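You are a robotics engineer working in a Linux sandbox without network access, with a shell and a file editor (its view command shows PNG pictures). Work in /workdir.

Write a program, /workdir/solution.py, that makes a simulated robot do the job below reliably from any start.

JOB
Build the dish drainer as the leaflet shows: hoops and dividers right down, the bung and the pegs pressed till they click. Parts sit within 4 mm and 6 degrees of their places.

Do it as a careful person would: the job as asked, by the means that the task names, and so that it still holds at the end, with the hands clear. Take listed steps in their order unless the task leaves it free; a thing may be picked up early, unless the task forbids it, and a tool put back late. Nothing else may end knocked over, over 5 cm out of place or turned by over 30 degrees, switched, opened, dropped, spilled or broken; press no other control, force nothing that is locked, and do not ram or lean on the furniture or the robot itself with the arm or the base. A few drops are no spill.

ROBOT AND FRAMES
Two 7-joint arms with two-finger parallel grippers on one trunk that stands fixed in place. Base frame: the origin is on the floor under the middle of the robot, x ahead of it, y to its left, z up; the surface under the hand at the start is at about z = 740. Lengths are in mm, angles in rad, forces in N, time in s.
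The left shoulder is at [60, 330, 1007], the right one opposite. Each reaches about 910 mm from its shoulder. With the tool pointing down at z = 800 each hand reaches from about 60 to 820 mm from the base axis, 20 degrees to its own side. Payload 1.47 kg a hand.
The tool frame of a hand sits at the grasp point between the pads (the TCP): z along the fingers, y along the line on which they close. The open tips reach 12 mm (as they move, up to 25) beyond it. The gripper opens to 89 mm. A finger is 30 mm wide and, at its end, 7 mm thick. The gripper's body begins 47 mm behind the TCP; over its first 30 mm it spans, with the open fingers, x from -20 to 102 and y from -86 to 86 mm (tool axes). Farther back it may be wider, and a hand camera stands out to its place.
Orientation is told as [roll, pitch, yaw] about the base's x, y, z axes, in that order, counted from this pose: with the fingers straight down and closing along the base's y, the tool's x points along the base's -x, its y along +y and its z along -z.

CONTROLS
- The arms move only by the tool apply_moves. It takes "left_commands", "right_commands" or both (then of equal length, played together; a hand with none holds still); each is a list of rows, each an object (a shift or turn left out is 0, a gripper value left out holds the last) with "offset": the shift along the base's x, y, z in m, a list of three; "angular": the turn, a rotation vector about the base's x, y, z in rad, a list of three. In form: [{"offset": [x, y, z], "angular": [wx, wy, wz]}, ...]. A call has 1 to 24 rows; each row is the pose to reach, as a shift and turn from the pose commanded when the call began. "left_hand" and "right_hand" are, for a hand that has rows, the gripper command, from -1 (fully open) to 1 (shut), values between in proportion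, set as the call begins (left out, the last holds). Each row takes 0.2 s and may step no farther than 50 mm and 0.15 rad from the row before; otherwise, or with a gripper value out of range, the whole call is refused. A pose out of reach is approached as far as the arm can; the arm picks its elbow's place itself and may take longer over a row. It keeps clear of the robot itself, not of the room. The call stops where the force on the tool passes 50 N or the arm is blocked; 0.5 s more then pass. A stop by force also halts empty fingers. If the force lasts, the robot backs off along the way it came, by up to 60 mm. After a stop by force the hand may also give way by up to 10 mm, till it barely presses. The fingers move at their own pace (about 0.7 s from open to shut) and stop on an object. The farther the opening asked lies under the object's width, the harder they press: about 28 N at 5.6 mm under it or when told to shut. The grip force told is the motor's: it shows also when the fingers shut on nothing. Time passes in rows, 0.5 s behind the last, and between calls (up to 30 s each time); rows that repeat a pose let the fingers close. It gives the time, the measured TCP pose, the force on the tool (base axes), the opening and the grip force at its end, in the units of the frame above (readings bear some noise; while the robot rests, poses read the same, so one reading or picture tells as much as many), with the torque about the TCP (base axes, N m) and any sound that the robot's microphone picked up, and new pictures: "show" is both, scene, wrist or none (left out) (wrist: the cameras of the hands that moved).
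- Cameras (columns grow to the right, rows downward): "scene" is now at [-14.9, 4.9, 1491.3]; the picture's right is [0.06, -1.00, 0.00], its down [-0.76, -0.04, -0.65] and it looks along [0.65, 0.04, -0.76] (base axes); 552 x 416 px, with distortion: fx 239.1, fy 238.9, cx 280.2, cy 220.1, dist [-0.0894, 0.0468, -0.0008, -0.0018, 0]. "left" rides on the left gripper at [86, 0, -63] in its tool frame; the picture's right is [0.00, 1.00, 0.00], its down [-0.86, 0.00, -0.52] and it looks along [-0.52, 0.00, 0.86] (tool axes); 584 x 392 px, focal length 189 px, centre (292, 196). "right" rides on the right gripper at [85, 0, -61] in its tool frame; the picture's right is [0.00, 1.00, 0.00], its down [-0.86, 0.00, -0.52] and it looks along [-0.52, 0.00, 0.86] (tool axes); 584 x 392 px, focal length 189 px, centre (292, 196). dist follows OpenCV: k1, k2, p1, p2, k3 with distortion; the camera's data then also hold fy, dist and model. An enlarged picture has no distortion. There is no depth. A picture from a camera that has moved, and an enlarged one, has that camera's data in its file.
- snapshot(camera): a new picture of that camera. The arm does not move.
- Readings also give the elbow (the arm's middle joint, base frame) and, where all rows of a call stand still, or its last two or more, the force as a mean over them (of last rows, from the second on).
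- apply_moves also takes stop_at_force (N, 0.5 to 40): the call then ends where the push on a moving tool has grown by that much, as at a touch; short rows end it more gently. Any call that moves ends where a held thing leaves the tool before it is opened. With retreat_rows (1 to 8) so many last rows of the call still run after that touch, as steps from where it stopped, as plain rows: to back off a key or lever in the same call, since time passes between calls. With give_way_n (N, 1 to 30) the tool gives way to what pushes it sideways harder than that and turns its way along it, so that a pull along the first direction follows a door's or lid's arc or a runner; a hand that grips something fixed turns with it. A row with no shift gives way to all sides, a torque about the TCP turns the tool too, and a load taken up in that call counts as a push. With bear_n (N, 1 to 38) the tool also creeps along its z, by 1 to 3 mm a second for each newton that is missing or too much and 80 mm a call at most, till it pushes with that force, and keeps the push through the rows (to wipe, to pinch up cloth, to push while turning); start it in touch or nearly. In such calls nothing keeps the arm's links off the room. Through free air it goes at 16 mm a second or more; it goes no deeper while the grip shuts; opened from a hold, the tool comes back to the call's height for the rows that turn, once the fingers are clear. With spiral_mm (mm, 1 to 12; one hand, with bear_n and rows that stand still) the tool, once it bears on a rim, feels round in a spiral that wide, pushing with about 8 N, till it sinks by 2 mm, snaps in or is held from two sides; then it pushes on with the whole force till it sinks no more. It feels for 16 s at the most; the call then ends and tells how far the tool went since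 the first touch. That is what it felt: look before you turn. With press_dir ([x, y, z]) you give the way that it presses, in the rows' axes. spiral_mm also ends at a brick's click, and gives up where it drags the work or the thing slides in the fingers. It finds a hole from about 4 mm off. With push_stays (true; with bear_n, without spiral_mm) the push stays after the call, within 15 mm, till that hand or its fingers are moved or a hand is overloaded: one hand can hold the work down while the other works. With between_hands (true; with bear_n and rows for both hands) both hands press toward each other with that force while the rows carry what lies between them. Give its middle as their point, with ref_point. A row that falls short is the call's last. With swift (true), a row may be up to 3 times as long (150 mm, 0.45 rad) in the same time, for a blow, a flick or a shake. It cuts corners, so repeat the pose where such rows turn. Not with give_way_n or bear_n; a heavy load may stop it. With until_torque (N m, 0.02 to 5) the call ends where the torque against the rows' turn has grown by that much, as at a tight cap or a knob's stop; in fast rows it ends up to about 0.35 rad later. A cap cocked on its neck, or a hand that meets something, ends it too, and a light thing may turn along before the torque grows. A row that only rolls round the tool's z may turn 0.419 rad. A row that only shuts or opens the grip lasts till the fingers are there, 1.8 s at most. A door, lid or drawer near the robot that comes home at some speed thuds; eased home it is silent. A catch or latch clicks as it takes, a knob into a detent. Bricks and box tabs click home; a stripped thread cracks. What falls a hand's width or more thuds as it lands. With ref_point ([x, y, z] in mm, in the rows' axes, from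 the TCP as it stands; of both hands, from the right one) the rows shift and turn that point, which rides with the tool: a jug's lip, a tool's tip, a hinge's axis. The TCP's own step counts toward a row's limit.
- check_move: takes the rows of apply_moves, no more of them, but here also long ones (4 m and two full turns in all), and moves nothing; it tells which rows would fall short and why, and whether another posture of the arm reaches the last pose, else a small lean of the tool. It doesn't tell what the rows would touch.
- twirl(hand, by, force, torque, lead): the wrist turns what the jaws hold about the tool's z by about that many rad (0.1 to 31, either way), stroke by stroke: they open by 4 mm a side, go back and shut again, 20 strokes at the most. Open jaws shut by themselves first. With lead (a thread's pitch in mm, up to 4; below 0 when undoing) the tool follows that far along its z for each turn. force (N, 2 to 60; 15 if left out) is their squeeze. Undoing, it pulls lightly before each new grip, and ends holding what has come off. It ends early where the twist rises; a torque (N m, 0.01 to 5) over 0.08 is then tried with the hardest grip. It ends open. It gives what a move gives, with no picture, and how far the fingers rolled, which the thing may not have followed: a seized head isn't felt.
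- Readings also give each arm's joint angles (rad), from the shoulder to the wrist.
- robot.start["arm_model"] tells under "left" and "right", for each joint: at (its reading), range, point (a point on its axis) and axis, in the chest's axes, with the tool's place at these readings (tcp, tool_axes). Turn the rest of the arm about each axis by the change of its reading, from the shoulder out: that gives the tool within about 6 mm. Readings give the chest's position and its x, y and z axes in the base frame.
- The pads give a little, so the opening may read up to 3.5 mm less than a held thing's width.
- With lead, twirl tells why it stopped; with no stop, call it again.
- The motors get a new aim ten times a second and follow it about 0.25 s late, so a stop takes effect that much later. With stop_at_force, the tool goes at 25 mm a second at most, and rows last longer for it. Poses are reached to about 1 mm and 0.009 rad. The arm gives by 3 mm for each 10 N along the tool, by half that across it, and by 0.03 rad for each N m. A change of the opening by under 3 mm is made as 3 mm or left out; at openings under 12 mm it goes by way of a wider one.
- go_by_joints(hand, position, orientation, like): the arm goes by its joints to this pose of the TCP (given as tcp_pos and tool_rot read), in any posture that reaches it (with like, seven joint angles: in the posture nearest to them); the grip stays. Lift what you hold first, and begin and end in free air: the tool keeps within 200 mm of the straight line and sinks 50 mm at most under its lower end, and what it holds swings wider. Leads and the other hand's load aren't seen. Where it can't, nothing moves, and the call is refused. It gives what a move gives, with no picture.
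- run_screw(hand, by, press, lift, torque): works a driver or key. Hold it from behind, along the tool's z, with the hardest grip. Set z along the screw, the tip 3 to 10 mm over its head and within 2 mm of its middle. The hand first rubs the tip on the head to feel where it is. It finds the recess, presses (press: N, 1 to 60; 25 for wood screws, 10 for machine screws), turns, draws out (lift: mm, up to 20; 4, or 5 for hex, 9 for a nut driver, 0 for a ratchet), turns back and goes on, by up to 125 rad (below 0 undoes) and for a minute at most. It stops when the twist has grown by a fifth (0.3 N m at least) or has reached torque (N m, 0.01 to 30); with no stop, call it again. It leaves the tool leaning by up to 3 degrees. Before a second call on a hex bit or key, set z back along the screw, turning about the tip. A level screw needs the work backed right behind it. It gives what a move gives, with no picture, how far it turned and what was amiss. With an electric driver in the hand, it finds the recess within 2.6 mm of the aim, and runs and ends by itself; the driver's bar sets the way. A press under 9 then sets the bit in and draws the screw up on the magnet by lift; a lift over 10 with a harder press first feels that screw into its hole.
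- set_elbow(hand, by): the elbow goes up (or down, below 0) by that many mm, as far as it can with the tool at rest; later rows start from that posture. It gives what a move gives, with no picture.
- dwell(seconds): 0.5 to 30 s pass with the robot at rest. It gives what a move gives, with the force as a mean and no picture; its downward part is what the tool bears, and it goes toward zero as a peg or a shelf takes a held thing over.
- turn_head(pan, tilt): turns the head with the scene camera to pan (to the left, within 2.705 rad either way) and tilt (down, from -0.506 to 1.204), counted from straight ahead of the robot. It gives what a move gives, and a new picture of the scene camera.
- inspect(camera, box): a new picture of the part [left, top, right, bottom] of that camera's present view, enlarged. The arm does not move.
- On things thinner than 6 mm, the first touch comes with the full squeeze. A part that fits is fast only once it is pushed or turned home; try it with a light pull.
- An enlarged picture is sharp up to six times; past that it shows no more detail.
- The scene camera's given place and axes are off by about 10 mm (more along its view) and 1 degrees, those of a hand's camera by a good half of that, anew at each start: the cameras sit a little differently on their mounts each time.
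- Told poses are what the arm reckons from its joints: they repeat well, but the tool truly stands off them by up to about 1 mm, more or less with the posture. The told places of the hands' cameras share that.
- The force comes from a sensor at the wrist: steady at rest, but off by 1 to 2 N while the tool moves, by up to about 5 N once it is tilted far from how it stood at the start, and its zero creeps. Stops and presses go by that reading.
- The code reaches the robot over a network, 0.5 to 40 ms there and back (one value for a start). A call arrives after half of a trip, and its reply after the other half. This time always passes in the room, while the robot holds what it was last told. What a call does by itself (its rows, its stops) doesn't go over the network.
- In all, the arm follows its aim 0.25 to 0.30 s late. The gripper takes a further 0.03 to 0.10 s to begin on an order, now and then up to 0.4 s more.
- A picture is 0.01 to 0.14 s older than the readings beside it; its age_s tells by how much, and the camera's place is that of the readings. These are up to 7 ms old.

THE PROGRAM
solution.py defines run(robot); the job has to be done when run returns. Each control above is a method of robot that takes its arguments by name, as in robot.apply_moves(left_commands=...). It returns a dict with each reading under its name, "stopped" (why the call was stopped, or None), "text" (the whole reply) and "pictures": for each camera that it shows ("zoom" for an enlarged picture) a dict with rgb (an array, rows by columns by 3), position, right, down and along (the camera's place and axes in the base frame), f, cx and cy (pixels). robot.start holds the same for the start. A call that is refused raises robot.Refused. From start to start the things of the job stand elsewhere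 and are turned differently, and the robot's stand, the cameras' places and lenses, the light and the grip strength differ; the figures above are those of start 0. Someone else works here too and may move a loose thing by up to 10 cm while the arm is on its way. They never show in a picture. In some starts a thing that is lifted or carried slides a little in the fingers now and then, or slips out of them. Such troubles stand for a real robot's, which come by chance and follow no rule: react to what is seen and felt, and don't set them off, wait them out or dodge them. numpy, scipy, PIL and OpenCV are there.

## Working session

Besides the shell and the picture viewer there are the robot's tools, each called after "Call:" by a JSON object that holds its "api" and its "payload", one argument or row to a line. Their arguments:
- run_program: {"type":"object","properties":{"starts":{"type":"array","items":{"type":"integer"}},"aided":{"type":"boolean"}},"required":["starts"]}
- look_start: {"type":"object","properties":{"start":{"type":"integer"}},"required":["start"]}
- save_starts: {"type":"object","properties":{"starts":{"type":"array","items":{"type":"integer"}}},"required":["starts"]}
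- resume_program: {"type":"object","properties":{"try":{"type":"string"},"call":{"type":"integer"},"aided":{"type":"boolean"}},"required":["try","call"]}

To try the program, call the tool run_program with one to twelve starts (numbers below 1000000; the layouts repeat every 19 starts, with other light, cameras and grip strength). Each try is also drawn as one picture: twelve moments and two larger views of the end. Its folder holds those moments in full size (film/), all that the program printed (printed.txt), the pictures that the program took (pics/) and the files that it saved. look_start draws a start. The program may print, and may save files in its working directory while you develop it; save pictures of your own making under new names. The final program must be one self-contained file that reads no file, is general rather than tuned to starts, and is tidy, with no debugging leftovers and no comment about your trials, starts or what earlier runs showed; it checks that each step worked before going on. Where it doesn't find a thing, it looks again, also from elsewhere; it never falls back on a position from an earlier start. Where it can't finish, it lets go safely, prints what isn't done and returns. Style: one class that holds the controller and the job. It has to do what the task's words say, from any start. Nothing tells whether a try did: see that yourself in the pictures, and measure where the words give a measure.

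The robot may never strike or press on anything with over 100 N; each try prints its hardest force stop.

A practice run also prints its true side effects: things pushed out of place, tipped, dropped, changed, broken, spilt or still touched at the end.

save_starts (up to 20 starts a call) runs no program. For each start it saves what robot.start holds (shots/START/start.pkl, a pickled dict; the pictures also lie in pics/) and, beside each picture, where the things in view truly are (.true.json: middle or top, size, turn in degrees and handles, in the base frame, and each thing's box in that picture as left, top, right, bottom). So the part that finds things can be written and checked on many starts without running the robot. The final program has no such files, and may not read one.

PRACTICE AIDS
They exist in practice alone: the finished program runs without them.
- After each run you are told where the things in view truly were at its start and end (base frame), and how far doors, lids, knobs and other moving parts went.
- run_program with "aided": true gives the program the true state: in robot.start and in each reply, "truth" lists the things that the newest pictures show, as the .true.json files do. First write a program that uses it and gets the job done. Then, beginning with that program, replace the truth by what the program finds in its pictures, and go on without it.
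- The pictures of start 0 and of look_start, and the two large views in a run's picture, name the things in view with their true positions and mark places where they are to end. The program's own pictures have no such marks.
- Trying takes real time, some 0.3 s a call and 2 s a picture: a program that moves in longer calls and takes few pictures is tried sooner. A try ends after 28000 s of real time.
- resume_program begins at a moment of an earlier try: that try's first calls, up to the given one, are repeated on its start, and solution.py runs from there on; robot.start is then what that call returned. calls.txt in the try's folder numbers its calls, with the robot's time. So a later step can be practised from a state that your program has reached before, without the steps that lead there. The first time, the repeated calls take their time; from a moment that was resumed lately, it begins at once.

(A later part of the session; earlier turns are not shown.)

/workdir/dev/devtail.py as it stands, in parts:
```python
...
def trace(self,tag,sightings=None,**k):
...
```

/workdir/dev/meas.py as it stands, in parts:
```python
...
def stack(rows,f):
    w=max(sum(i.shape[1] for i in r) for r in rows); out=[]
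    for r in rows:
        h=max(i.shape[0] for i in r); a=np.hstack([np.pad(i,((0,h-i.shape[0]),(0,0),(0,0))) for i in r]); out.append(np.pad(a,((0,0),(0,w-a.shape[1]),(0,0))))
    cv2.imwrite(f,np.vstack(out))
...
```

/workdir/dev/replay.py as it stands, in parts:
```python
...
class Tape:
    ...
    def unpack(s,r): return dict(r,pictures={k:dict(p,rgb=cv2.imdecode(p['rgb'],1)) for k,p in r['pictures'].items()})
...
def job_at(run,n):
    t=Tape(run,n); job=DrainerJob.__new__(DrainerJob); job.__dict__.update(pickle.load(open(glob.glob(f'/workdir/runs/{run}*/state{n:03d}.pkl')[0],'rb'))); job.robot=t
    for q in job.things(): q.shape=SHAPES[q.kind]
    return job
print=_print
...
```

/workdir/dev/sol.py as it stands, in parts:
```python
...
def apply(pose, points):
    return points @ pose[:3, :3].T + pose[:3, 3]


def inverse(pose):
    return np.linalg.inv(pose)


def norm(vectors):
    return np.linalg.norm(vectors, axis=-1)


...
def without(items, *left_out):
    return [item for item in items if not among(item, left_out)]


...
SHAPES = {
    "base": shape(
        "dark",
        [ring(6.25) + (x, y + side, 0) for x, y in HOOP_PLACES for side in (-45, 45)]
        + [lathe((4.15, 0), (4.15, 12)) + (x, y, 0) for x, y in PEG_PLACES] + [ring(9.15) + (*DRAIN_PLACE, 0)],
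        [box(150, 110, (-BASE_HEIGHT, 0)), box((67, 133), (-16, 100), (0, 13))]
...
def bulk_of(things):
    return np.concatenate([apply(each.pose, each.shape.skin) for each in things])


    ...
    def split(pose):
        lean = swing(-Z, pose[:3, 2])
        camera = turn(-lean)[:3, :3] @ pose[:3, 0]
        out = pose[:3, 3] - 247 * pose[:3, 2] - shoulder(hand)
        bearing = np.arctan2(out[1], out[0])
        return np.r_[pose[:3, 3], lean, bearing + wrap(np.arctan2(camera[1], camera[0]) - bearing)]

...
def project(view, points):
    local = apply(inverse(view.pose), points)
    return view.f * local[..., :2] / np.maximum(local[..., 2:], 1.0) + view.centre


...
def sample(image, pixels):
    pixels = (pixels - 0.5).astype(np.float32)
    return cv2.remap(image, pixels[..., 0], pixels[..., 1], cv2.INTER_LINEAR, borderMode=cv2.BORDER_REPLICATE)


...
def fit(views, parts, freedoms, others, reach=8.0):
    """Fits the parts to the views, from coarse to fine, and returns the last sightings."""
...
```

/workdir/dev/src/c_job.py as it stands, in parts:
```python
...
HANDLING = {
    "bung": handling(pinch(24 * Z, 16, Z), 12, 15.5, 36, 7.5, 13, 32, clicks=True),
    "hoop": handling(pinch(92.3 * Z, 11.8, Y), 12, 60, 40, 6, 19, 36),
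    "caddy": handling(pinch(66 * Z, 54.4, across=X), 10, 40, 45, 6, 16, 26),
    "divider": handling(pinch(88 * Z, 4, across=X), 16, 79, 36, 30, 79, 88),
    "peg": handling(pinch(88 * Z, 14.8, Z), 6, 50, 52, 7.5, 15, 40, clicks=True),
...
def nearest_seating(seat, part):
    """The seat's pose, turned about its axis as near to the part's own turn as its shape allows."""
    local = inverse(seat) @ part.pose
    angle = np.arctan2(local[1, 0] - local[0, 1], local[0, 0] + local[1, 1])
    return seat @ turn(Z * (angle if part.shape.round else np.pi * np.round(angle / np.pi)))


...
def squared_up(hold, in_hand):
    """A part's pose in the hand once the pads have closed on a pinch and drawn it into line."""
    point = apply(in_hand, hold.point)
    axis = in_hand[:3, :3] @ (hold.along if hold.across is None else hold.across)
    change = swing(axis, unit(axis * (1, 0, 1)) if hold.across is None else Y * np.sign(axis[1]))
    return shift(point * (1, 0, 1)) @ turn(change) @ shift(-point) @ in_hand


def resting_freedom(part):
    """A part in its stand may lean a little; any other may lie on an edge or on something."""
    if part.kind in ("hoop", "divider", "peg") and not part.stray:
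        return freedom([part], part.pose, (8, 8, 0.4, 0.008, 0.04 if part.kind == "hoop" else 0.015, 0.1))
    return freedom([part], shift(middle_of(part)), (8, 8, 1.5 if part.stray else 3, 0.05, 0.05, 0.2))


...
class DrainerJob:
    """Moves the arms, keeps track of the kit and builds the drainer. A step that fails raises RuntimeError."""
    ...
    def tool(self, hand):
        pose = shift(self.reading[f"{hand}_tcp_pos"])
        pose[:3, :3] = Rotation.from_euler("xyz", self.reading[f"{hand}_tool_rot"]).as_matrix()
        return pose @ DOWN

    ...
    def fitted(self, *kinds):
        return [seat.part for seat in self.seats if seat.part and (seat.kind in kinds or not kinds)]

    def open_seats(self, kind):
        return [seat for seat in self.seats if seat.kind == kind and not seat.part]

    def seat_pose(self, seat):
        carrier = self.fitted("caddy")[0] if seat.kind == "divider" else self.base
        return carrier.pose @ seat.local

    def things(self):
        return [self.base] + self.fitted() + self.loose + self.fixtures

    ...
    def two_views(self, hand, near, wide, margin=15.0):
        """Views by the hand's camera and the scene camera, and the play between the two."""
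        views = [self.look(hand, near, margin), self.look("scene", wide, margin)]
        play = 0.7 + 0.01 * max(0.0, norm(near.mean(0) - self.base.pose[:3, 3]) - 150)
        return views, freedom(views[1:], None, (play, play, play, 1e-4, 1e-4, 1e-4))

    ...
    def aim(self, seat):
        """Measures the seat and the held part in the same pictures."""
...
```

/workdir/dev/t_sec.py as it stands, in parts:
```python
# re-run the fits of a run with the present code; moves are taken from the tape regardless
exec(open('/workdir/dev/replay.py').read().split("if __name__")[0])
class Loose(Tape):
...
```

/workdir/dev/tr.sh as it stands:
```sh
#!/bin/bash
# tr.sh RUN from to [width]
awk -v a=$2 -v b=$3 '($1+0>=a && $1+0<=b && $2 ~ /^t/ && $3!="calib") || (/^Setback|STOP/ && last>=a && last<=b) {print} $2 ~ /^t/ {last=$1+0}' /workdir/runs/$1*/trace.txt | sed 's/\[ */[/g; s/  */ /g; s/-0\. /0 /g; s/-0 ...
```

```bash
        return min((plan for plan in plans if np.isfinite(plan.cost)), key=lambda plan: plan.cost, default=None)

    def ranked_seats(self, kind):
        """The open seats, those farthest from the loose parts first."""
        places = [part.pose[1, 3] for part in self.loose if part.kind == kind]
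        store = shoulder("left" if np.mean(places) > self.base.pose[1, 3] else "right")
        return sorted(self.open_seats(kind), key=lambda seat: -norm(self.seat_pose(seat)[:3, 3] - store))

    def choose(self, kind):
        """The next seat and the plan that most easily fills it. Stray parts come first, as they may be in the way."""
        parts = [part for part in self.loose if part.kind == kind]
        if not parts:
            raise RuntimeError(f"no loose {kind} is to be seen")
        seats_left = [(seat, self.seat_pose(seat)) for seat in self.ranked_seats(kind)]
        for group in [[part] for part in parts if part.stray] + [[part for part in parts if not part.stray]]:
            for seat, target in seats_left:
                plans = [plan for plan in (self.plan_direct(part, target) for part in group) if plan]
                if plans:
                    return seat, min(plans, key=lambda plan: plan.cost + 0.04 * norm((plan.part.pose - target)[:3, 3]))
            for part in group:
                takings = self.takings(part)
                for seat, target in seats_left:
                    plan = self.plan_handover(part, target, takings)
                    if plan:
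                        return seat, plan
                plan = self.plan_move(takings)
                if plan:
                    return None, plan
        raise RuntimeError(f"no hand can get at a {kind}")

    def setting_pose(self, seat):
        """The easiest way round for the held part in its seat."""
        hand, part, way = self.held.hand, self.held.part, HANDLING[self.held.part.kind]
        targets = [self.seat_pose(seat) @ each for each in like_turns(part.kind)]
        poses = [target @ inverse(self.held.in_hand) for target in targets]
        points, floor = bulk_of(self.things()), targets[0][2, 3]
        costs = end_costs(hand, poses, way.hover, way.width + 11, points, floor, strict=False)
        costs += abs(joint_angles(hand, poses)[0][:, 6] - joint_angles(hand, self.tool(hand))[0][0, 6])
        if np.isinf(costs).all():
            self.held.seat = None
            raise RuntimeError(f"the {part.kind} can't be set as it is held")
        return targets[costs.argmin()]

    # ------------------------------------------------------------ taking a part and letting it go

    def two_views(self, hand, near, wide, margin=15.0):
        """Views by the hand's camera and the scene camera, and the play between the two."""
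        views = [self.look(hand, near, margin), self.look("scene", wide, margin)]
        play = 0.7 + 0.01 * max(0.0, norm(near.mean(0) - self.base.pose[:3, 3]) - 150)
        return views, freedom(views[1:], None, (play, play, play, 1e-4, 1e-4, 1e-4))

    def grip(self, hand, part, hold):
        """Closes the fingers on a part. Returns how it is held, or None if they missed it."""
        self.fingers(hand, 0)
        self.trace("grip", hand=hand)  # DEV
        if abs(self.gap(hand) + 1 - hold.width) > 2.4:
            return None
        in_hand = squared_up(hold, inverse(self.tool(hand)) @ part.pose)
        return Item(hand=hand, part=part, pinch=hold, in_hand=in_hand, seat=None, tries=0)

    def pick(self, plan):
        hand, part = plan.hand, plan.part

        def over(height):
            return part.pose @ shift(plan.up * height) @ plan.grasp

        self.fingers(hand, plan.gap)
        self.approach(hand, over(plan.lift))
        views, play = self.two_views(hand, bulk_of([part]), bulk_of([part]))
        expected = middle_of(part)  # DEV
        sightings = fit(views, [part], [resting_freedom(part), play], self.things())
        self.trace("look", sightings, expected=expected)  # DEV
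        if support(sightings, part, views[0]) < 0.5:
            self.forget(part)
            raise RuntimeError(f"the {part.kind} is not where it was")
        self.move(hand, over(plan.lift - 12))
        if plan.overlap >= 5:
            reached = self.feel(hand, over(0), 5.0) < 3
        else:
            # A flat part is taken just over the surface; the fingertips stand out farther as they close.
            reached = self.feel(hand, over(-5), 4.0) < 4.5 + plan.overlap
            self.move(hand, shift(Z * (finger_reach(plan.pinch.width) - finger_reach(plan.gap))) @ self.tool(hand))
        self.held = self.grip(hand, part, plan.pinch) if reached else None
        self.forget(part)
        rise = part.pose[:3, :3] @ plan.up * plan.lift
        if not self.held or self.feel(hand, shift(rise) @ self.tool(hand), 15.0) > 15:
            self.failed_grasps.append(over(0))
            self.let_go(hand, plan.gap, rise)
            raise RuntimeError(f"the fingers can't take the {part.kind} this way")

    def let_go(self, hand, gap, rise):
        self.held = None
        self.fingers(hand, gap)
        self.move(hand, within_reach(hand, shift(rise) @ self.tool(hand)))

    def lay_down(self):
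        """Lays the held part on the bare table."""
        hand, part, gap = self.held.hand, self.held.part, min(self.held.pinch.width + 13, 89)
        grasp = inverse(self.held.in_hand)
        self.park(OTHER[hand])
        pose = self.resting_pose(hand, part, grasp, gap)[0]
        if pose is None:
            raise RuntimeError(f"there is no place to lay the {part.kind} down")
        self.travel(hand, shift(30 * Z) @ pose @ grasp)
        self.feel(hand, shift(-8 * Z) @ pose @ grasp, 4.0)
        self.trace("laid", hand=hand)  # DEV
        self.let_go(hand, gap, 45 * Z)
        self.forget(part)

    def measure_held(self, views, freedoms, marks, roll):
        """Finds how the held part, which may have slid in the fingers, now lies in them."""
        hand, part = self.held.hand, self.held.part
        pads = self.tool(hand) @ shift(apply(self.held.in_hand, self.held.pinch.point))
        freedoms = [freedom([part], pads, (3, 0.4, 3, roll, 0.03, min(roll, 0.012)))] + freedoms
        slides = [shift(x, 0, z) @ turn(Y * angle) for x, z, angle in product((0, -8, 8), (0, 8), (0, -0.12, 0.12))]
        best_fit(views, [part], freedoms[:1], self.things(), [pads @ slide @ inverse(pads) for slide in slides])
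        sightings = fit(views, [part] + marks, freedoms, self.things(), 2.5)
        self.trace("aim", sightings, freedoms=freedoms[1:], miss=inverse(pads) @ part.pose @ inverse(self.held.in_hand) @ inverse(self.tool(hand)) @ pads)  # DEV
        if support(sightings, part) < 0.55:
            raise RuntimeError(f"the {part.kind} is not where it was gripped")
        self.held.in_hand = inverse(self.tool(hand)) @ part.pose

    def hand_over(self, meeting, grasp):
        """Brings the held part to the meeting pose, where the other hand takes it with that grasp."""
        giver, part, way = self.held, self.held.part, HANDLING[self.held.part.kind]
        hand = OTHER[giver.hand]
        self.travel(giver.hand, meeting @ inverse(giver.in_hand))
        self.fingers(hand, way.width + 18)
        self.swing_over(hand, part.pose @ grasp @ shift(-140 * Z))
        self.move(hand, part.pose @ grasp @ shift(-140 * Z))
        try:
            self.move(hand, part.pose @ grasp @ shift(-50 * Z))
            views, play = self.two_views(hand, bulk_of([part]), bulk_of([part]), 25.0)
            self.measure_held(views, [play], [], 0.08)
            self.move(hand, part.pose @ grasp @ shift(-35 * Z))
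            taker = self.feel(hand, part.pose @ grasp, 5.0) < 3 and self.grip(hand, part, way.pinch)
            if not taker:
                raise RuntimeError(f"the {hand} hand can't take the {part.kind} over")
            self.held, hand = taker, giver.hand
        finally:
            holding = giver.pinch if hand == giver.hand else way.pinch
            self.fingers(hand, min(holding.width + 13, 89))
            self.move(hand, self.tool(hand) @ shift(-140 * Z))
            self.park(hand)

    # ------------------------------------------------------------ setting a part

    def aim(self, seat):
        """Measures the seat and the held part in the same pictures."""
        hand, part, way = self.held.hand, self.held.part, HANDLING[self.held.part.kind]
        spot = apply(self.seat_pose(seat), corners(box(45, 45, (0, 15))) + Z * (way.entry - 15))
        carriers = self.fitted("caddy") if part.kind == "divider" else []
        own = bulk_of([part] + carriers)
        views, play = self.two_views(hand, np.r_[own, spot], np.r_[own, self.base_points()], 22.0)
        freedoms, others = [self.base_freedom(2.0), play], self.things() + [part]
        fit(views, self.base_marks(), freedoms, others, 6.0)
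        for caddy in carriers:
            pocket = next(self.seat_pose(each) for each in self.seats if each.part is caddy)
            caddy.pose = nearest_seating(pocket, caddy)
            freedoms.append(seated_freedom(caddy))
            nudges = [caddy.pose @ shift(y * Y) @ inverse(caddy.pose) for y in (0, -1.2, 1.2)]
            best_fit(views, carriers, freedoms[-1:], others, nudges, 1.5)
        self.measure_held(views, freedoms, self.base_marks() + carriers, {"hoop": 0.04, "caddy": 1e-4}.get(part.kind, 0.012))

    def tool_over(self, seat, height):
        """The tool's pose that holds the part in line with its seat, that high above it."""
        return nearest_seating(self.seat_pose(seat), self.held.part) @ shift(Z * height) @ inverse(self.held.in_hand)

    def height_over(self, seat, part):
        return apply(inverse(self.seat_pose(seat)), part.pose[:3, 3])[2]

    def line_up(self, seat):
        """Brings the part's foot just over the mouth of its seat."""
        hand, part, entry = self.held.hand, self.held.part, HANDLING[self.held.part.kind].entry
        self.move(hand, self.tool_over(seat, entry + 2))
        for _ in range(2):
            miss = (self.seat_pose(seat)[:3, 3] - part.pose[:3, 3]) * (1, 1, 0)
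            self.trace("line", miss=shift(miss))  # DEV
            if norm(miss) < 0.7:
                break
            self.command(hand, [{"offset": (miss / 1000).tolist()}])

    def bear(self, hand, force, **options):
        """Presses straight down with a force, giving way to the sides unless told otherwise."""
        self.command(hand, [STILL] * 8, bear_n=force, press_dir=[0.0, 0.0, -1.0], **(options or {"give_way_n": 2.0}))
        self.trace("press", hand=hand)  # DEV

    def press(self, hand, limit, depth):
        """Pushes straight down ever harder, till a click, a force limit or a depth is reached, and eases off.

        The arm bends under the load. Each step makes up for that, or the part would be pushed askew and jam.
        """
        start, rest, aim = self.tool(hand), self.force(hand), np.zeros(6)
        for step in range(16, -1, -1):
            load = self.force(hand) - rest
            at = np.r_[(self.tool(hand) - start)[:3, 3], turn_between(start, self.tool(hand))]
            done = self.clicked or load[2] > limit or at[2] < -depth or not step
            if done:
                change = at - aim
            elif load[2] < 6:
                change = np.r_[-2.5 * Z, 0 * Z]
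            else:
                bend = aim - at + np.r_[load[:2] / 5, np.zeros(4)]
                change = at * (0.5, 0.5, 1, 0, 0, 0) + bend * (1 + min(5 / load[2], 0.6)) - aim
            aim += change
            shares = np.linspace(0, 1, int(norm(change) / 10) + 2)[1:]
            stopped = self.command(hand, [{"offset": (change[:3] * share / 1000).tolist(),
                                           "angular": (change[3:] * share).tolist()} for share in shares])
            self.trace("press", hand=hand, miss=shift(aim[:3]) @ turn(turn_between(start, self.tool(hand))))  # DEV
            if done or stopped:
                return

    def sink(self, seat):
        """Presses the held part lightly for as long as it sinks."""
        hand, part = self.held.hand, self.held.part
        for _ in range(4):
            before = self.height_over(seat, part)
            self.bear(hand, 11.0)
            height = self.height_over(seat, part)
            if before - height < 0.7 or height < HANDLING[part.kind].engaged and self.force(hand)[2] > 7:
                break
        self.bear(hand, 2.0)

    def insert(self, seat):
        hand, part, way = self.held.hand, self.held.part, HANDLING[self.held.part.kind]
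        self.clicked = False
        for attempt in range(3):
            self.aim(seat)
            self.line_up(seat)
            self.feel(hand, shift(-Z * (self.height_over(seat, part) + 2.5)) @ self.tool(hand), 5.0)
            self.trace("down", hand=hand, height=self.height_over(seat, part))  # DEV
            if attempt and self.height_over(seat, part) > way.entry - 4:
                self.bear(hand, 12.0, spiral_mm=3.0)
            if not way.clicks or self.height_over(seat, part) > way.engaged:
                self.sink(seat)
            height = self.height_over(seat, part)
            self.trace("down", hand=hand, height=height)  # DEV
            if height < way.engaged:
                if way.clicks and not self.clicked:
                    self.press(hand, 36.0, height + 3)
                return
            self.feel(hand, shift(Z * (way.hover - height)) @ self.tool(hand), 15.0)
        raise RuntimeError(f"the {part.kind} doesn't go into its place")

    def stands_proud(self, hand, seat, part):
        """How far the part, now let go, stands over its seat."""
        own = bulk_of([part])
        views, play = self.two_views(hand, own, np.r_[own, self.base_points()])
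        part.pose = nearest_seating(self.seat_pose(seat), part)
        freedoms = [seated_freedom(part), self.base_freedom(2.0), play]
        nudges = [shift(Z * height) for height in range(0, int(HANDLING[part.kind].engaged) + 1, 6)]
        sightings = best_fit(views, [part] + self.base_marks(), freedoms, self.things(), nudges)
        error = inverse(nearest_seating(self.seat_pose(seat), part)) @ part.pose
        self.trace("check", sightings, miss=error)  # DEV
        if support(sightings, part) < 0.5 or norm(error[:2, 3]) > 3.5 or norm(turn_between(np.eye(4), error)) > 0.15:
            raise RuntimeError(f"the {part.kind} doesn't sit in its place")
        return error[2, 3]

    def thumb(self, hand, part, proud):
        """Presses on the part's top with the shut fingertips."""
        top, points = apply(part.pose, Z * part.shape.height), bulk_of(self.things())
        poses = [tool_pose(top + 4 * Z, heading, tilt) @ shift(-Z * finger_reach(0))
                 for tilt in TILTS[:6] for heading in np.arange(24) * np.pi / 12]
        costs = end_costs(hand, poses, 20, 0, points, top[2] - 10)
        costs += [40 * slant(pose) + 2 * norm(turn_between(self.tool(hand), pose)) for pose in poses]
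        if np.isinf(costs).all():
            raise RuntimeError(f"the fingertips can't get at the {part.kind}")
        self.fingers(hand, 0)
        self.travel(hand, shift(Z * 20) @ poses[costs.argmin()])
        self.feel(hand, shift(-Z * (10 + proud)) @ poses[costs.argmin()], 5.0)
        self.press(hand, 40.0 if HANDLING[part.kind].clicks else 12.0, proud + 3)
        self.move(hand, shift(Z * 25) @ self.tool(hand))
        self.fingers(hand, 40)

    def finish(self, hand, seat, part):
        """Checks the part that was let go, and presses it again if it isn't home."""
        for attempt in range(4):
            proud = self.stands_proud(hand, seat, part)
            if self.clicked or proud < (2.5 if not HANDLING[part.kind].clicks else 1.2 if attempt else -np.inf):
                if part.kind != "caddy":
                    part.pose = nearest_seating(self.seat_pose(seat), part)
                seat.part = part
                return
            if attempt < 3:
                self.thumb(hand, part, proud)
        raise RuntimeError(f"the {part.kind} doesn't go right down")

    def mount(self, kind):
        """Brings one part of a kind from where it lies into its place."""
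        if not self.held:
            seat, plan = self.choose(kind)
            self.trace("plan", plan=plan)  # DEV
            self.pick(plan)
            if plan.then:
                plan.then()
            if not self.held:
                raise RuntimeError(f"the {kind} had to be laid down for a better grip")
            self.held.seat = seat
        hand, part, seat, way = self.held.hand, self.held.part, self.held.seat, HANDLING[kind]
        if not self.base_in_place(self.look("scene", self.base_points()), least=0):
            raise RuntimeError("the base is not where it was")
        self.travel(hand, self.setting_pose(seat) @ shift(Z * way.hover) @ inverse(self.held.in_hand))
        self.insert(seat)
        self.let_go(hand, way.width + 11, way.lift * Z)
        self.forget(part)
        self.finish(hand, seat, part)

''')
sub('c','''            self.check_held()
            self.held.tries += 1
            if self.held.tries > 2:
                self.put_back()
''','''            self.held.tries += 1
            if self.held.tries > 2 or not self.held.seat:
                self.lay_down()
''')
sub('t','''        p=k['plan']; q=joint_angles(p.hand,[p.part.pose@p.grasp,p.target@p.grasp])[0]
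        out.append(f'{p.part.kind} {p.hand} tilt {np.degrees(p.tilt):.0f} cost {p.cost:.0f} q4 {q[:,3].round(2).tolist()} q7 {q[:,6]}')
    if tag in('grip','down','press','unload'):
        h=self.held.hand if self.held else min(SIDE,key=lambda h:self.tool(h)[2,3])
''','''        p=k['plan']; q=joint_angles(p.hand,[p.part.pose@p.grasp])[0]
        out.append(f'{p.part.kind} {p.hand} tilt {np.degrees(slant(p.part.pose@p.grasp)):.0f} cost {p.cost:.0f} q4 {q[0,3]:.2f} q7 {q[0,6]:.1f}'+(f' {p.then.__name__} pinch {p.pinch.point} w {p.pinch.width} overlap {p.overlap}' if p.then else ''))
    if 'hand' in k:
        h=k['hand']
''',
"lean {np.degrees(p.pose[:2,2])}')","up {(p.pose[:3,2]*100).round()}'+(f' foot {foot_level(p):.1f}' if p.stray else ''))",
"    if tag in('survey','plan'):","    if tag in('survey','plan','locate'):",
"if 'snap' not in str(r['heard'])" if False else "LINES=[]","LINES=[]")
sub('c','''        last = self.last_seen.get(kind, WORK_MIDDLE)
''','''        self.trace("locate")  # DEV
        last = self.last_seen.get(kind, WORK_MIDDLE)
''')
EOF
python3 e6.py && python3 build.py && python3 -m pyflakes sol.py 2>&1 | head; awk 'length>120 && !/# DEV/' sol.py; for r in "38 217" "39 210" "39 249" "45 201" "43 212"; do set -- $r; ls ../runs/016_start$1/state$2.pkl; done
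```

```text
python3.13: No module named pyflakes
             (17, (half, half + 20), (tip - 50, tip - 38)), (18, (max(half - 15, 0), max(half + 38, 50)), (-62, tip - 50))]
                            options.append((taking.cost + costs.min() + 200 / room, taking, grasp, sets[costs.argmin()]))
        self.measure_held(views, freedoms, self.base_marks() + carriers, {"hoop": 0.04, "caddy": 1e-4}.get(part.kind, 0.012))
../runs/016_start38/state217.pkl
../runs/016_start39/state210.pkl
../runs/016_start39/state249.pkl
../runs/016_start45/state201.pkl
../runs/016_start43/state212.pkl
```

```bash
cd /workdir/dev && python3 - <<'EOF'
s=open('replay.py').read()
s=s.replace("    for q in job.things(): q.shape=SHAPES[q.kind]\n","    for q in job.things(): q.shape=SHAPES[q.kind]; q.stray=getattr(q,'stray',False)\n    for k,v in dict(ground=[],last_seen={},failed_grasps=[]).items(): job.__dict__.setdefault(k,v)\n")
open('replay.py','w').write(s)
EOF
cat > t_aim.py <<'EOF'
# t_aim.py RUN STATE kind aimcall...: re-run aims; the grasp is taken from the tape's last grip before
exec(open('/workdir/dev/replay.py').read().split("if __name__")[0])
import re
run,kind=sys.argv[1],sys.argv[3]
j=job_at(run,int(sys.argv[2])); t=j.robot
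def reading(n):
    while t.log[n][0]=='inspect': n-=1
    return t.unpack(t.log[n][2])
L=[l.split() for l in open(glob.glob(f'/workdir/runs/{run}*/trace.txt')[0])]
g=max(int(w[0]) for w in L if len(w)>2 and w[2]=='grip' and int(w[0])<int(sys.argv[4]))
lk=max(int(w[0]) for w in L if len(w)>2 and w[2]=='look' and int(w[0])<g)
hand='left' if 'left_commands' in t.log[g][1] else 'right'
j.reading=reading(g); part=min((p for p in j.loose if p.kind==kind),key=lambda p:norm((p.pose-j.tool(hand))[:2,3]))
j.reading=reading(lk); t.n=lk-2; t.verbose=0
views,play=j.two_views(hand,bulk_of([part]),bulk_of([part])); fit(views,[part],[resting_freedom(part),play],j.things())
j.reading=reading(g); j.loose=without(j.loose,part); hold=HANDLING[kind].pinch
j.held=Item(hand=hand,part=part,pinch=hold,in_hand=squared_up(hold,inverse(j.tool(hand))@part.pose))
t.verbose=1
for n in map(int,sys.argv[4:]):
    j.reading=reading(n); t.n=n-2; part.pose=j.tool(hand)@j.held.in_hand
    seat=min(j.open_seats(kind),key=lambda s:norm((j.seat_pose(s)-part.pose)[:2,3]))
    try: j.aim(seat)
    except RuntimeError as e: print(e)
    print('   part in seat',(inverse(nearest_seating(j.seat_pose(seat),part))@part.pose)[:3,3],*[(inverse(j.base.pose)@c.pose)[:3,3] for c in j.fitted('caddy')])
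EOF
python3 t_aim.py 016_start39 210 divider 223 230 238 253 261 269 | cut -c1-230; python3 t_aim.py 016_start38 217 divider 229 238 247| cut -c1-230; ./tr.sh 016_start39 223 270 | grep -E "aim|down" | cut -c1-200
```

```text
223 t329 aim l:div 18/19 l:bas 54/54 l:cad 122/145 s:div 101/102 s:bas 130/130 s:cad 98/112 [-0.2  2.7 -0.6][0.  0.1 0.2] [ 0.2 -1.4  0.9] [-0.9  0.3 -0. ][ 0.  -0.  -0.5] miss [0.1 0.  0.2] [-0.2 -0.1  0.1]
   part in seat [ 3.6 -0.7 87.4] [101.2  44.3  -0. ]
230 t340 aim l:div 16/18 l:bas 53/53 l:cad 111/139 s:div 101/102 s:bas 130/130 s:cad 126/150 [-0.3 -0.4 -0.1][-0.  0. -0.] [-0.3 -1.2  0.8] [ 0.1 -0.6 -0. ][-0.  -0.  -1.2] miss [-0.3 -0.   0.1] [0.7 0.  0.3]
   part in seat [-0.7  0.1 86.3] [99.9 43.1 -0. ]
238 t354 aim l:div 17/18 l:bas 53/53 l:cad 117/139 s:div 99/101 s:bas 130/130 s:cad 126/149 [0.3 0.1 0. ][0. 0. 0.] [ 0.1 -1.2  0.7] [-0.2  0.2 -0. ][-0.  -0.  -1.5] miss [ 0.1 -0.  -0.2] [ 0.1 -0.1 -0.1]
   part in seat [ 0.1  0.  86.2] [100.2  40.8   0. ]
253 t378 aim l:div 17/18 l:bas 53/53 l:cad 94/142 s:div 102/102 s:bas 130/130 s:cad 101/149 [-0.3  0.1  0. ][0. 0. 0.] [-0.2 -1.3  0.7] [-0.5  0.6 -0. ][-0.   0.  -1.7] miss [-0.4  0.1  0.1] [-0.4 -0.  -0. ]
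   part in seat [ 2.7 -0.7 89.3] [100.5  40.5  -0. ]
261 t392 aim l:div 17/18 l:bas 53/53 l:cad 147/148 s:div 101/102 s:bas 130/130 s:cad 97/106 [ 0.4 -0.4 -0.1][-0. -0.  0.] [ 0.1 -0.9  0.8] [ 0.8  0.1 -0. ][-0.   0.  -0.1] miss [-0.1 -0.1  0.3] [ 0.6 -0.1  0.2]
   part in seat [ 4.6  1.3 87.4] [99.2 40.7 -0. ]
269 t405 aim l:div 17/18 l:bas 53/53 l:cad 136/144 s:div 102/103 s:bas 130/130 s:cad 100/109 [-0.5  0.3 -0.1][ 0. -0. -0.] [-0.4 -1.1  0.9] [ 0.2  0.2 -0. ][-0.   0.   0.1] miss [ 0.4  0.2 -0.7] [-0.6  0.3 -0.2]
   part in seat [ 3.2  0.5 86.9] [99.8 40.6 -0. ]
229 t340 aim l:div 57/61 l:bas 23/23 l:cad 178/193 s:div 66/66 s:bas 93/93 s:cad 137/161 [ 0.1 -0.  -0.1][-0.  0.  0.] [ 0.  -0.   0.4] [-1.1 -0.8 -0. ][-0.   0.  -0.1] miss [0.6 0.1 0.9] [-0.1  1.9 -0.3]
   part in seat [-1.  -3.2 87.3] [101.1  41.6  -0. ]
238 t358 aim l:div 57/63 l:bas 23/23 l:cad 188/196 s:div 70/71 s:bas 93/93 s:cad 137/161 [ 0.1  0.  -0. ][-0.  0.  0.] [0.1 0.1 0.5] [-1.2 -0.  -0. ][-0. -0. -0.] miss [-0.4  0.  -1.5] [-0.1  0.2 -0. ]
   part in seat [ 0.5 -0.6 85.2] [101.2  40.8  -0. ]
247 t376 aim l:div 61/62 l:bas 23/23 l:cad 188/196 s:div 67/69 s:bas 93/93 s:cad 138/162 [ 0.   0.1 -0.1][ 0.  0. -0.] [0.1 0.1 0.5] [-1.2 -0.  -0. ][-0. -0. -0.] miss [ 1.3  0.  -0.8] [ 0.  -0.9  0.2]
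   part in seat [ 0.9  0.5 85.8] [101.2  40.8  -0. ]
223 t329 aim l:div 17/19 l:bas 54/54 l:cad 123/145 s:div 100/101 s:bas 130/130 s:cad 98/112 [-0.1 2.5 -0.5][0. 0.1 0.2] [0.2 -1.3 0.9] [-0.2 -1. 0. ][0. 0 -0.5] miss [-0.1 0.1 0.3] [-0.1 0 0
225 t334 down h 68.4 p [743.3 -4.9 953.1] F [-0.1 0.6 0.3] gap 4.0 g 25.6 
227 t339 down h 67.9 p [743.2 -5.3 952.7] F [0.1 -0.2 2.6] gap 4.0 g 25.5 
230 t340 aim l:div 16/18 l:bas 53/53 l:cad 116/139 s:div 99/101 s:bas 130/130 s:cad 115/149 [-0.3 -0.4 -0.2][0. 0. 0] [-0.3 -0.9 0.8] [1.1 1.4 0 ][0 0 -0.5] miss [-0.5 -0.1 0.4] [0.7 0. 0.4]
232 t346 down h 68.2 p [742.1 -4.9 953.3] F [0.1 0.2 0.6] gap 4.0 g 25.5 
235 t352 down h 67.0 p [741. -4.7 952.1] F [-0.1 0.7 2.5] gap 4.0 g 25.3 
238 t354 aim l:div 16/19 l:bas 53/53 l:cad 116/138 s:div 99/101 s:bas 130/130 s:cad 125/148 [0.3 0.2 0. ][0. 0. 0] [0.1 -1. 0.8] [-0.2 2.2 0. ][0 0 -0.3] miss [-0.2 0. 0.3] [0.4 -0.1 0.2]
242 t361 down h 67.7 p [739.6 -5.1 953.1] F [-0.2 0.6 0.3] gap 4.0 g 25.6 
244 t366 down h 66.7 p [738.5 -5. 952. ] F [-0.9 0.1 2.8] gap 4.0 g 25.8 
253 t378 aim l:div 17/19 l:bas 53/53 l:cad 110/138 s:div 101/102 s:bas 130/130 s:cad 125/156 [-0.3 1.3 -0.2][0. 0. 0.] [-0.2 -0.8 0.8] [-0.4 2.5 0 ][0 0 -0.3] miss [-0.7 0.1 0.6] [0 -0.1 0.1
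255 t384 down h 67.2 p [737.6 -5.7 953.3] F [0.1 0.5 0.3] gap 4.0 g 25.3 
258 t390 down h 65.6 p [735.9 -4.8 951.7] F [-0.1 0.3 2.3] gap 4.0 g 25.9 
261 t392 aim l:div 16/19 l:bas 53/53 l:cad 146/148 s:div 100/102 s:bas 130/130 s:cad 97/105 [0.4 -0.3 0.1][0 0 0.] [0.1 -0.6 1. ] [1.3 -2.6 0. ][0. 0. 1.8] miss [0.1 -0.1 -0.1] [0.5 0 0 ]
263 t397 down h 74.6 p [740.3 -4.1 960.6] F [0.3 0.4 0.5] gap 4.0 g 25.3 
266 t404 down h 74.2 p [739.6 -3.6 960.1] F [1. 0. 2.8] gap 4.0 g 25.7 
269 t405 aim l:div 18/19 l:bas 53/53 l:cad 133/145 s:div 102/102 s:bas 130/130 s:cad 100/108 [-0.5 0.3 -0.1][0. 0 0] [-0.4 -0.8 1.1] [-0.6 0.1 0. ][0. 0. 0.2] miss [0.2 0.3 -0.6] [-0.3 0.3 -
```

```bash
cd /workdir/dev && python3 t_aim.py 016_start39 210 divider 223 230 238 253 >/dev/null; python3 - <<'EOF'
import cv2,numpy as np
ims=[cv2.imread(f'/tmp/v/r/v{n}_aim.jpg') for n in (223,253)]
cv2.imwrite('/tmp/m.png',np.vstack([np.hstack([cv2.resize(i[70:270,150:450],None,fx=2,fy=2,interpolation=cv2.INTER_CUBIC),cv2.resize(i[110:310,820:1120],None,fx=2,fy=2,interpolation=cv2.INTER_CUBIC)]) for i in ims]))
EOF
```

```text
(no output)
```

View /tmp/m.png

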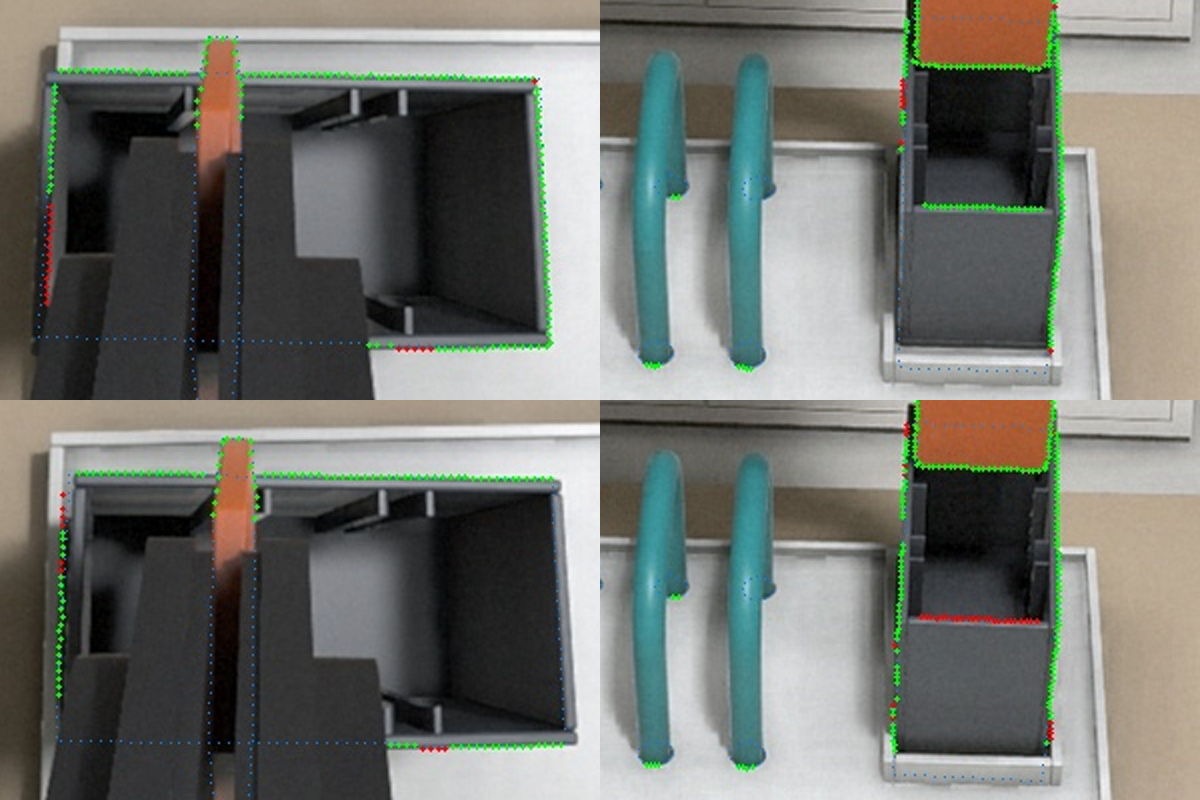

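```bash
cd /workdir/dev && for f in ../runs/01[56]*/trace.txt; do awk '$3=="plan"{kind=$4} kind=="divider" && $3=="check"{print FILENAME, $1, $5,$9,$10,$11,$12,$13,$14,$15,$16,$17,$18,$19,$20,$21}' $f; done | sed 's/.*start//' | cut -c1-140; python3 - <<'EOF'
import pickle,cv2,numpy as np
log=pickle.load(open('/workdir/runs/016_start39/tape.pkl','rb'))
ims=[]
for n in (192,252):
    im=cv2.imdecode(log[n][2]['pictures']['zoom']['rgb'],1)[...,::-1]
    im=(255*(im/255.)**0.55).astype('u1')
    ims.append(cv2.resize(im[40:340,60:540],None,fx=1.6,fy=1.6,interpolation=cv2.INTER_CUBIC))
cv2.imwrite('/tmp/m.png',np.hstack(ims))
EOF
```

```text
23/trace.txt 203 30/31 32/32 s:bas 118/118 miss [ 0.5 0.5 -0. ] [-0. -0.1 -0.1] 
23/trace.txt 227 53/55 3/3 s:bas 118/118 miss [-0.4 0.4 -0.5] [ 0.2 0.1 -0.4]  
38/trace.txt 217 52/55 23/23 s:bas 93/93 miss [ 0.4 0. -0. ] [-0.4 0.3 -0. ]
39/trace.txt 277 49/60 34/34 s:bas 130/130 miss [-1.3 -0.1 -0.6] [-0.1 0.1 -0.4]   
43/trace.txt 212 56/56 20/20 s:bas 99/99 miss [-0.5 0.2 -1.2] [ 0.2 -0.3 -0.5]  
43/trace.txt 234 32/32 6/6 s:bas 99/99 miss [-0.3 -0.7 -0.9] [ 0.4 0.4 -1.3]  
44/trace.txt 210 51/61 37/37 s:bas 132/132 miss [1.5 0.5 0.5] [ 0.2 -0.2 0. ] 
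44/trace.txt 230 47/54 1/1 s:bas 132/132 miss [ 0.6 0.2 -1.8] [-0.6 0.2 0.3]  
45/trace.txt 222 30/30 35/35 s:bas 125/126 miss [ 1.1 -0.1 -0.3] [-0.1 -0.4 0.3]  
45/trace.txt 244 49/60 4/4 s:bas 124/126 miss [-0.2 0.5 -1.4] [-0.2 0.2 -0.3]   
```

View /tmp/m.png

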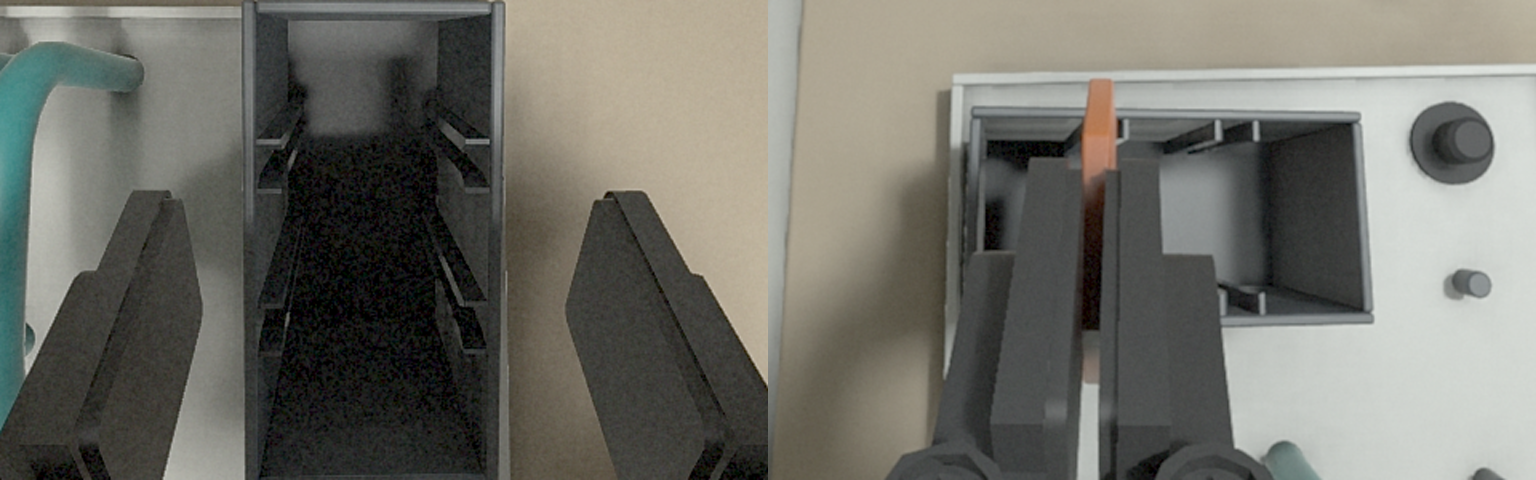

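```bash
cd /workdir/dev && cat > t_rail.py <<'EOF'
import sys
src=open('/workdir/dev/t_aim.py').read()
src=src.replace("t.verbose=1\n","""t.verbose=0
V=[]; old=DrainerJob.two_views
def tv(self,*a):
    r=old(self,*a); V.append(r[0]); return r
DrainerJob.two_views=tv
""")
exec(src)
c=j.fitted('caddy')[0]; ims=[]
for v in V[-1]:
  for h in (72,):
    gy,gx=np.meshgrid(np.arange(-56,56,.1),np.arange(-30,30,.1))
    im=sample(v.image,project(v,apply(c.pose,np.stack([gx,gy,0*gx+h],-1))))
    im=np.ascontiguousarray((np.clip(im,0,1)**.5*255).astype('u1')[...,::-1])
    for y in (-22,-17,-12,0,12,17,22): cv2.line(im,(560+10*y,130),(560+10*y,470),(0,255,255),1)
    ims.append(im[:600])
cv2.imwrite('/tmp/m.png',np.vstack(ims))
EOF
python3 t_rail.py 016_start39 210 divider 261 | cut -c1-200; ./tr.sh 016_start39 269 277 | cut -c1-150
```

```text
   part in seat [ 4.7  1.4 87.5] [99.2 40.5 -0. ]
269 t405 aim l:div 18/19 l:bas 53/53 l:cad 133/145 s:div 102/102 s:bas 130/130 s:cad 100/108 [-0.5 0.3 -0.1][0. 0 0] [-0.4 -0.8 1.1] [-0.6 0.1 0. ][0.
270 t409 line miss [-0.5 0.1 0 ] [0. 0. 0.]
271 t413 down h 0.3 p [740.4 -3. 885.8] F [0.2 0.9 3.3] gap 4.0 g 26.0 
272 t415 press p [740.9 -3.4 885.6] F [-1.1 1.4 11.3] gap 4.0 g 25.7 
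273 t417 press p [739.6 -3.5 885.7] F [0.7 0.5 3.3] gap 4.0 g 25.2 
273 t417 down h 0.2 p [739.6 -3.5 885.7] F [0.7 0.5 3.3] gap 4.0 g 25.2 
277 t420 check l:div 49/60 l:bas 0/0 s:div 34/34 s:bas 130/130 miss [-1.3 -0.1 -0.6] [-0.1 0.1 -0.4]
Setback: no loose divider is to be seen.
```

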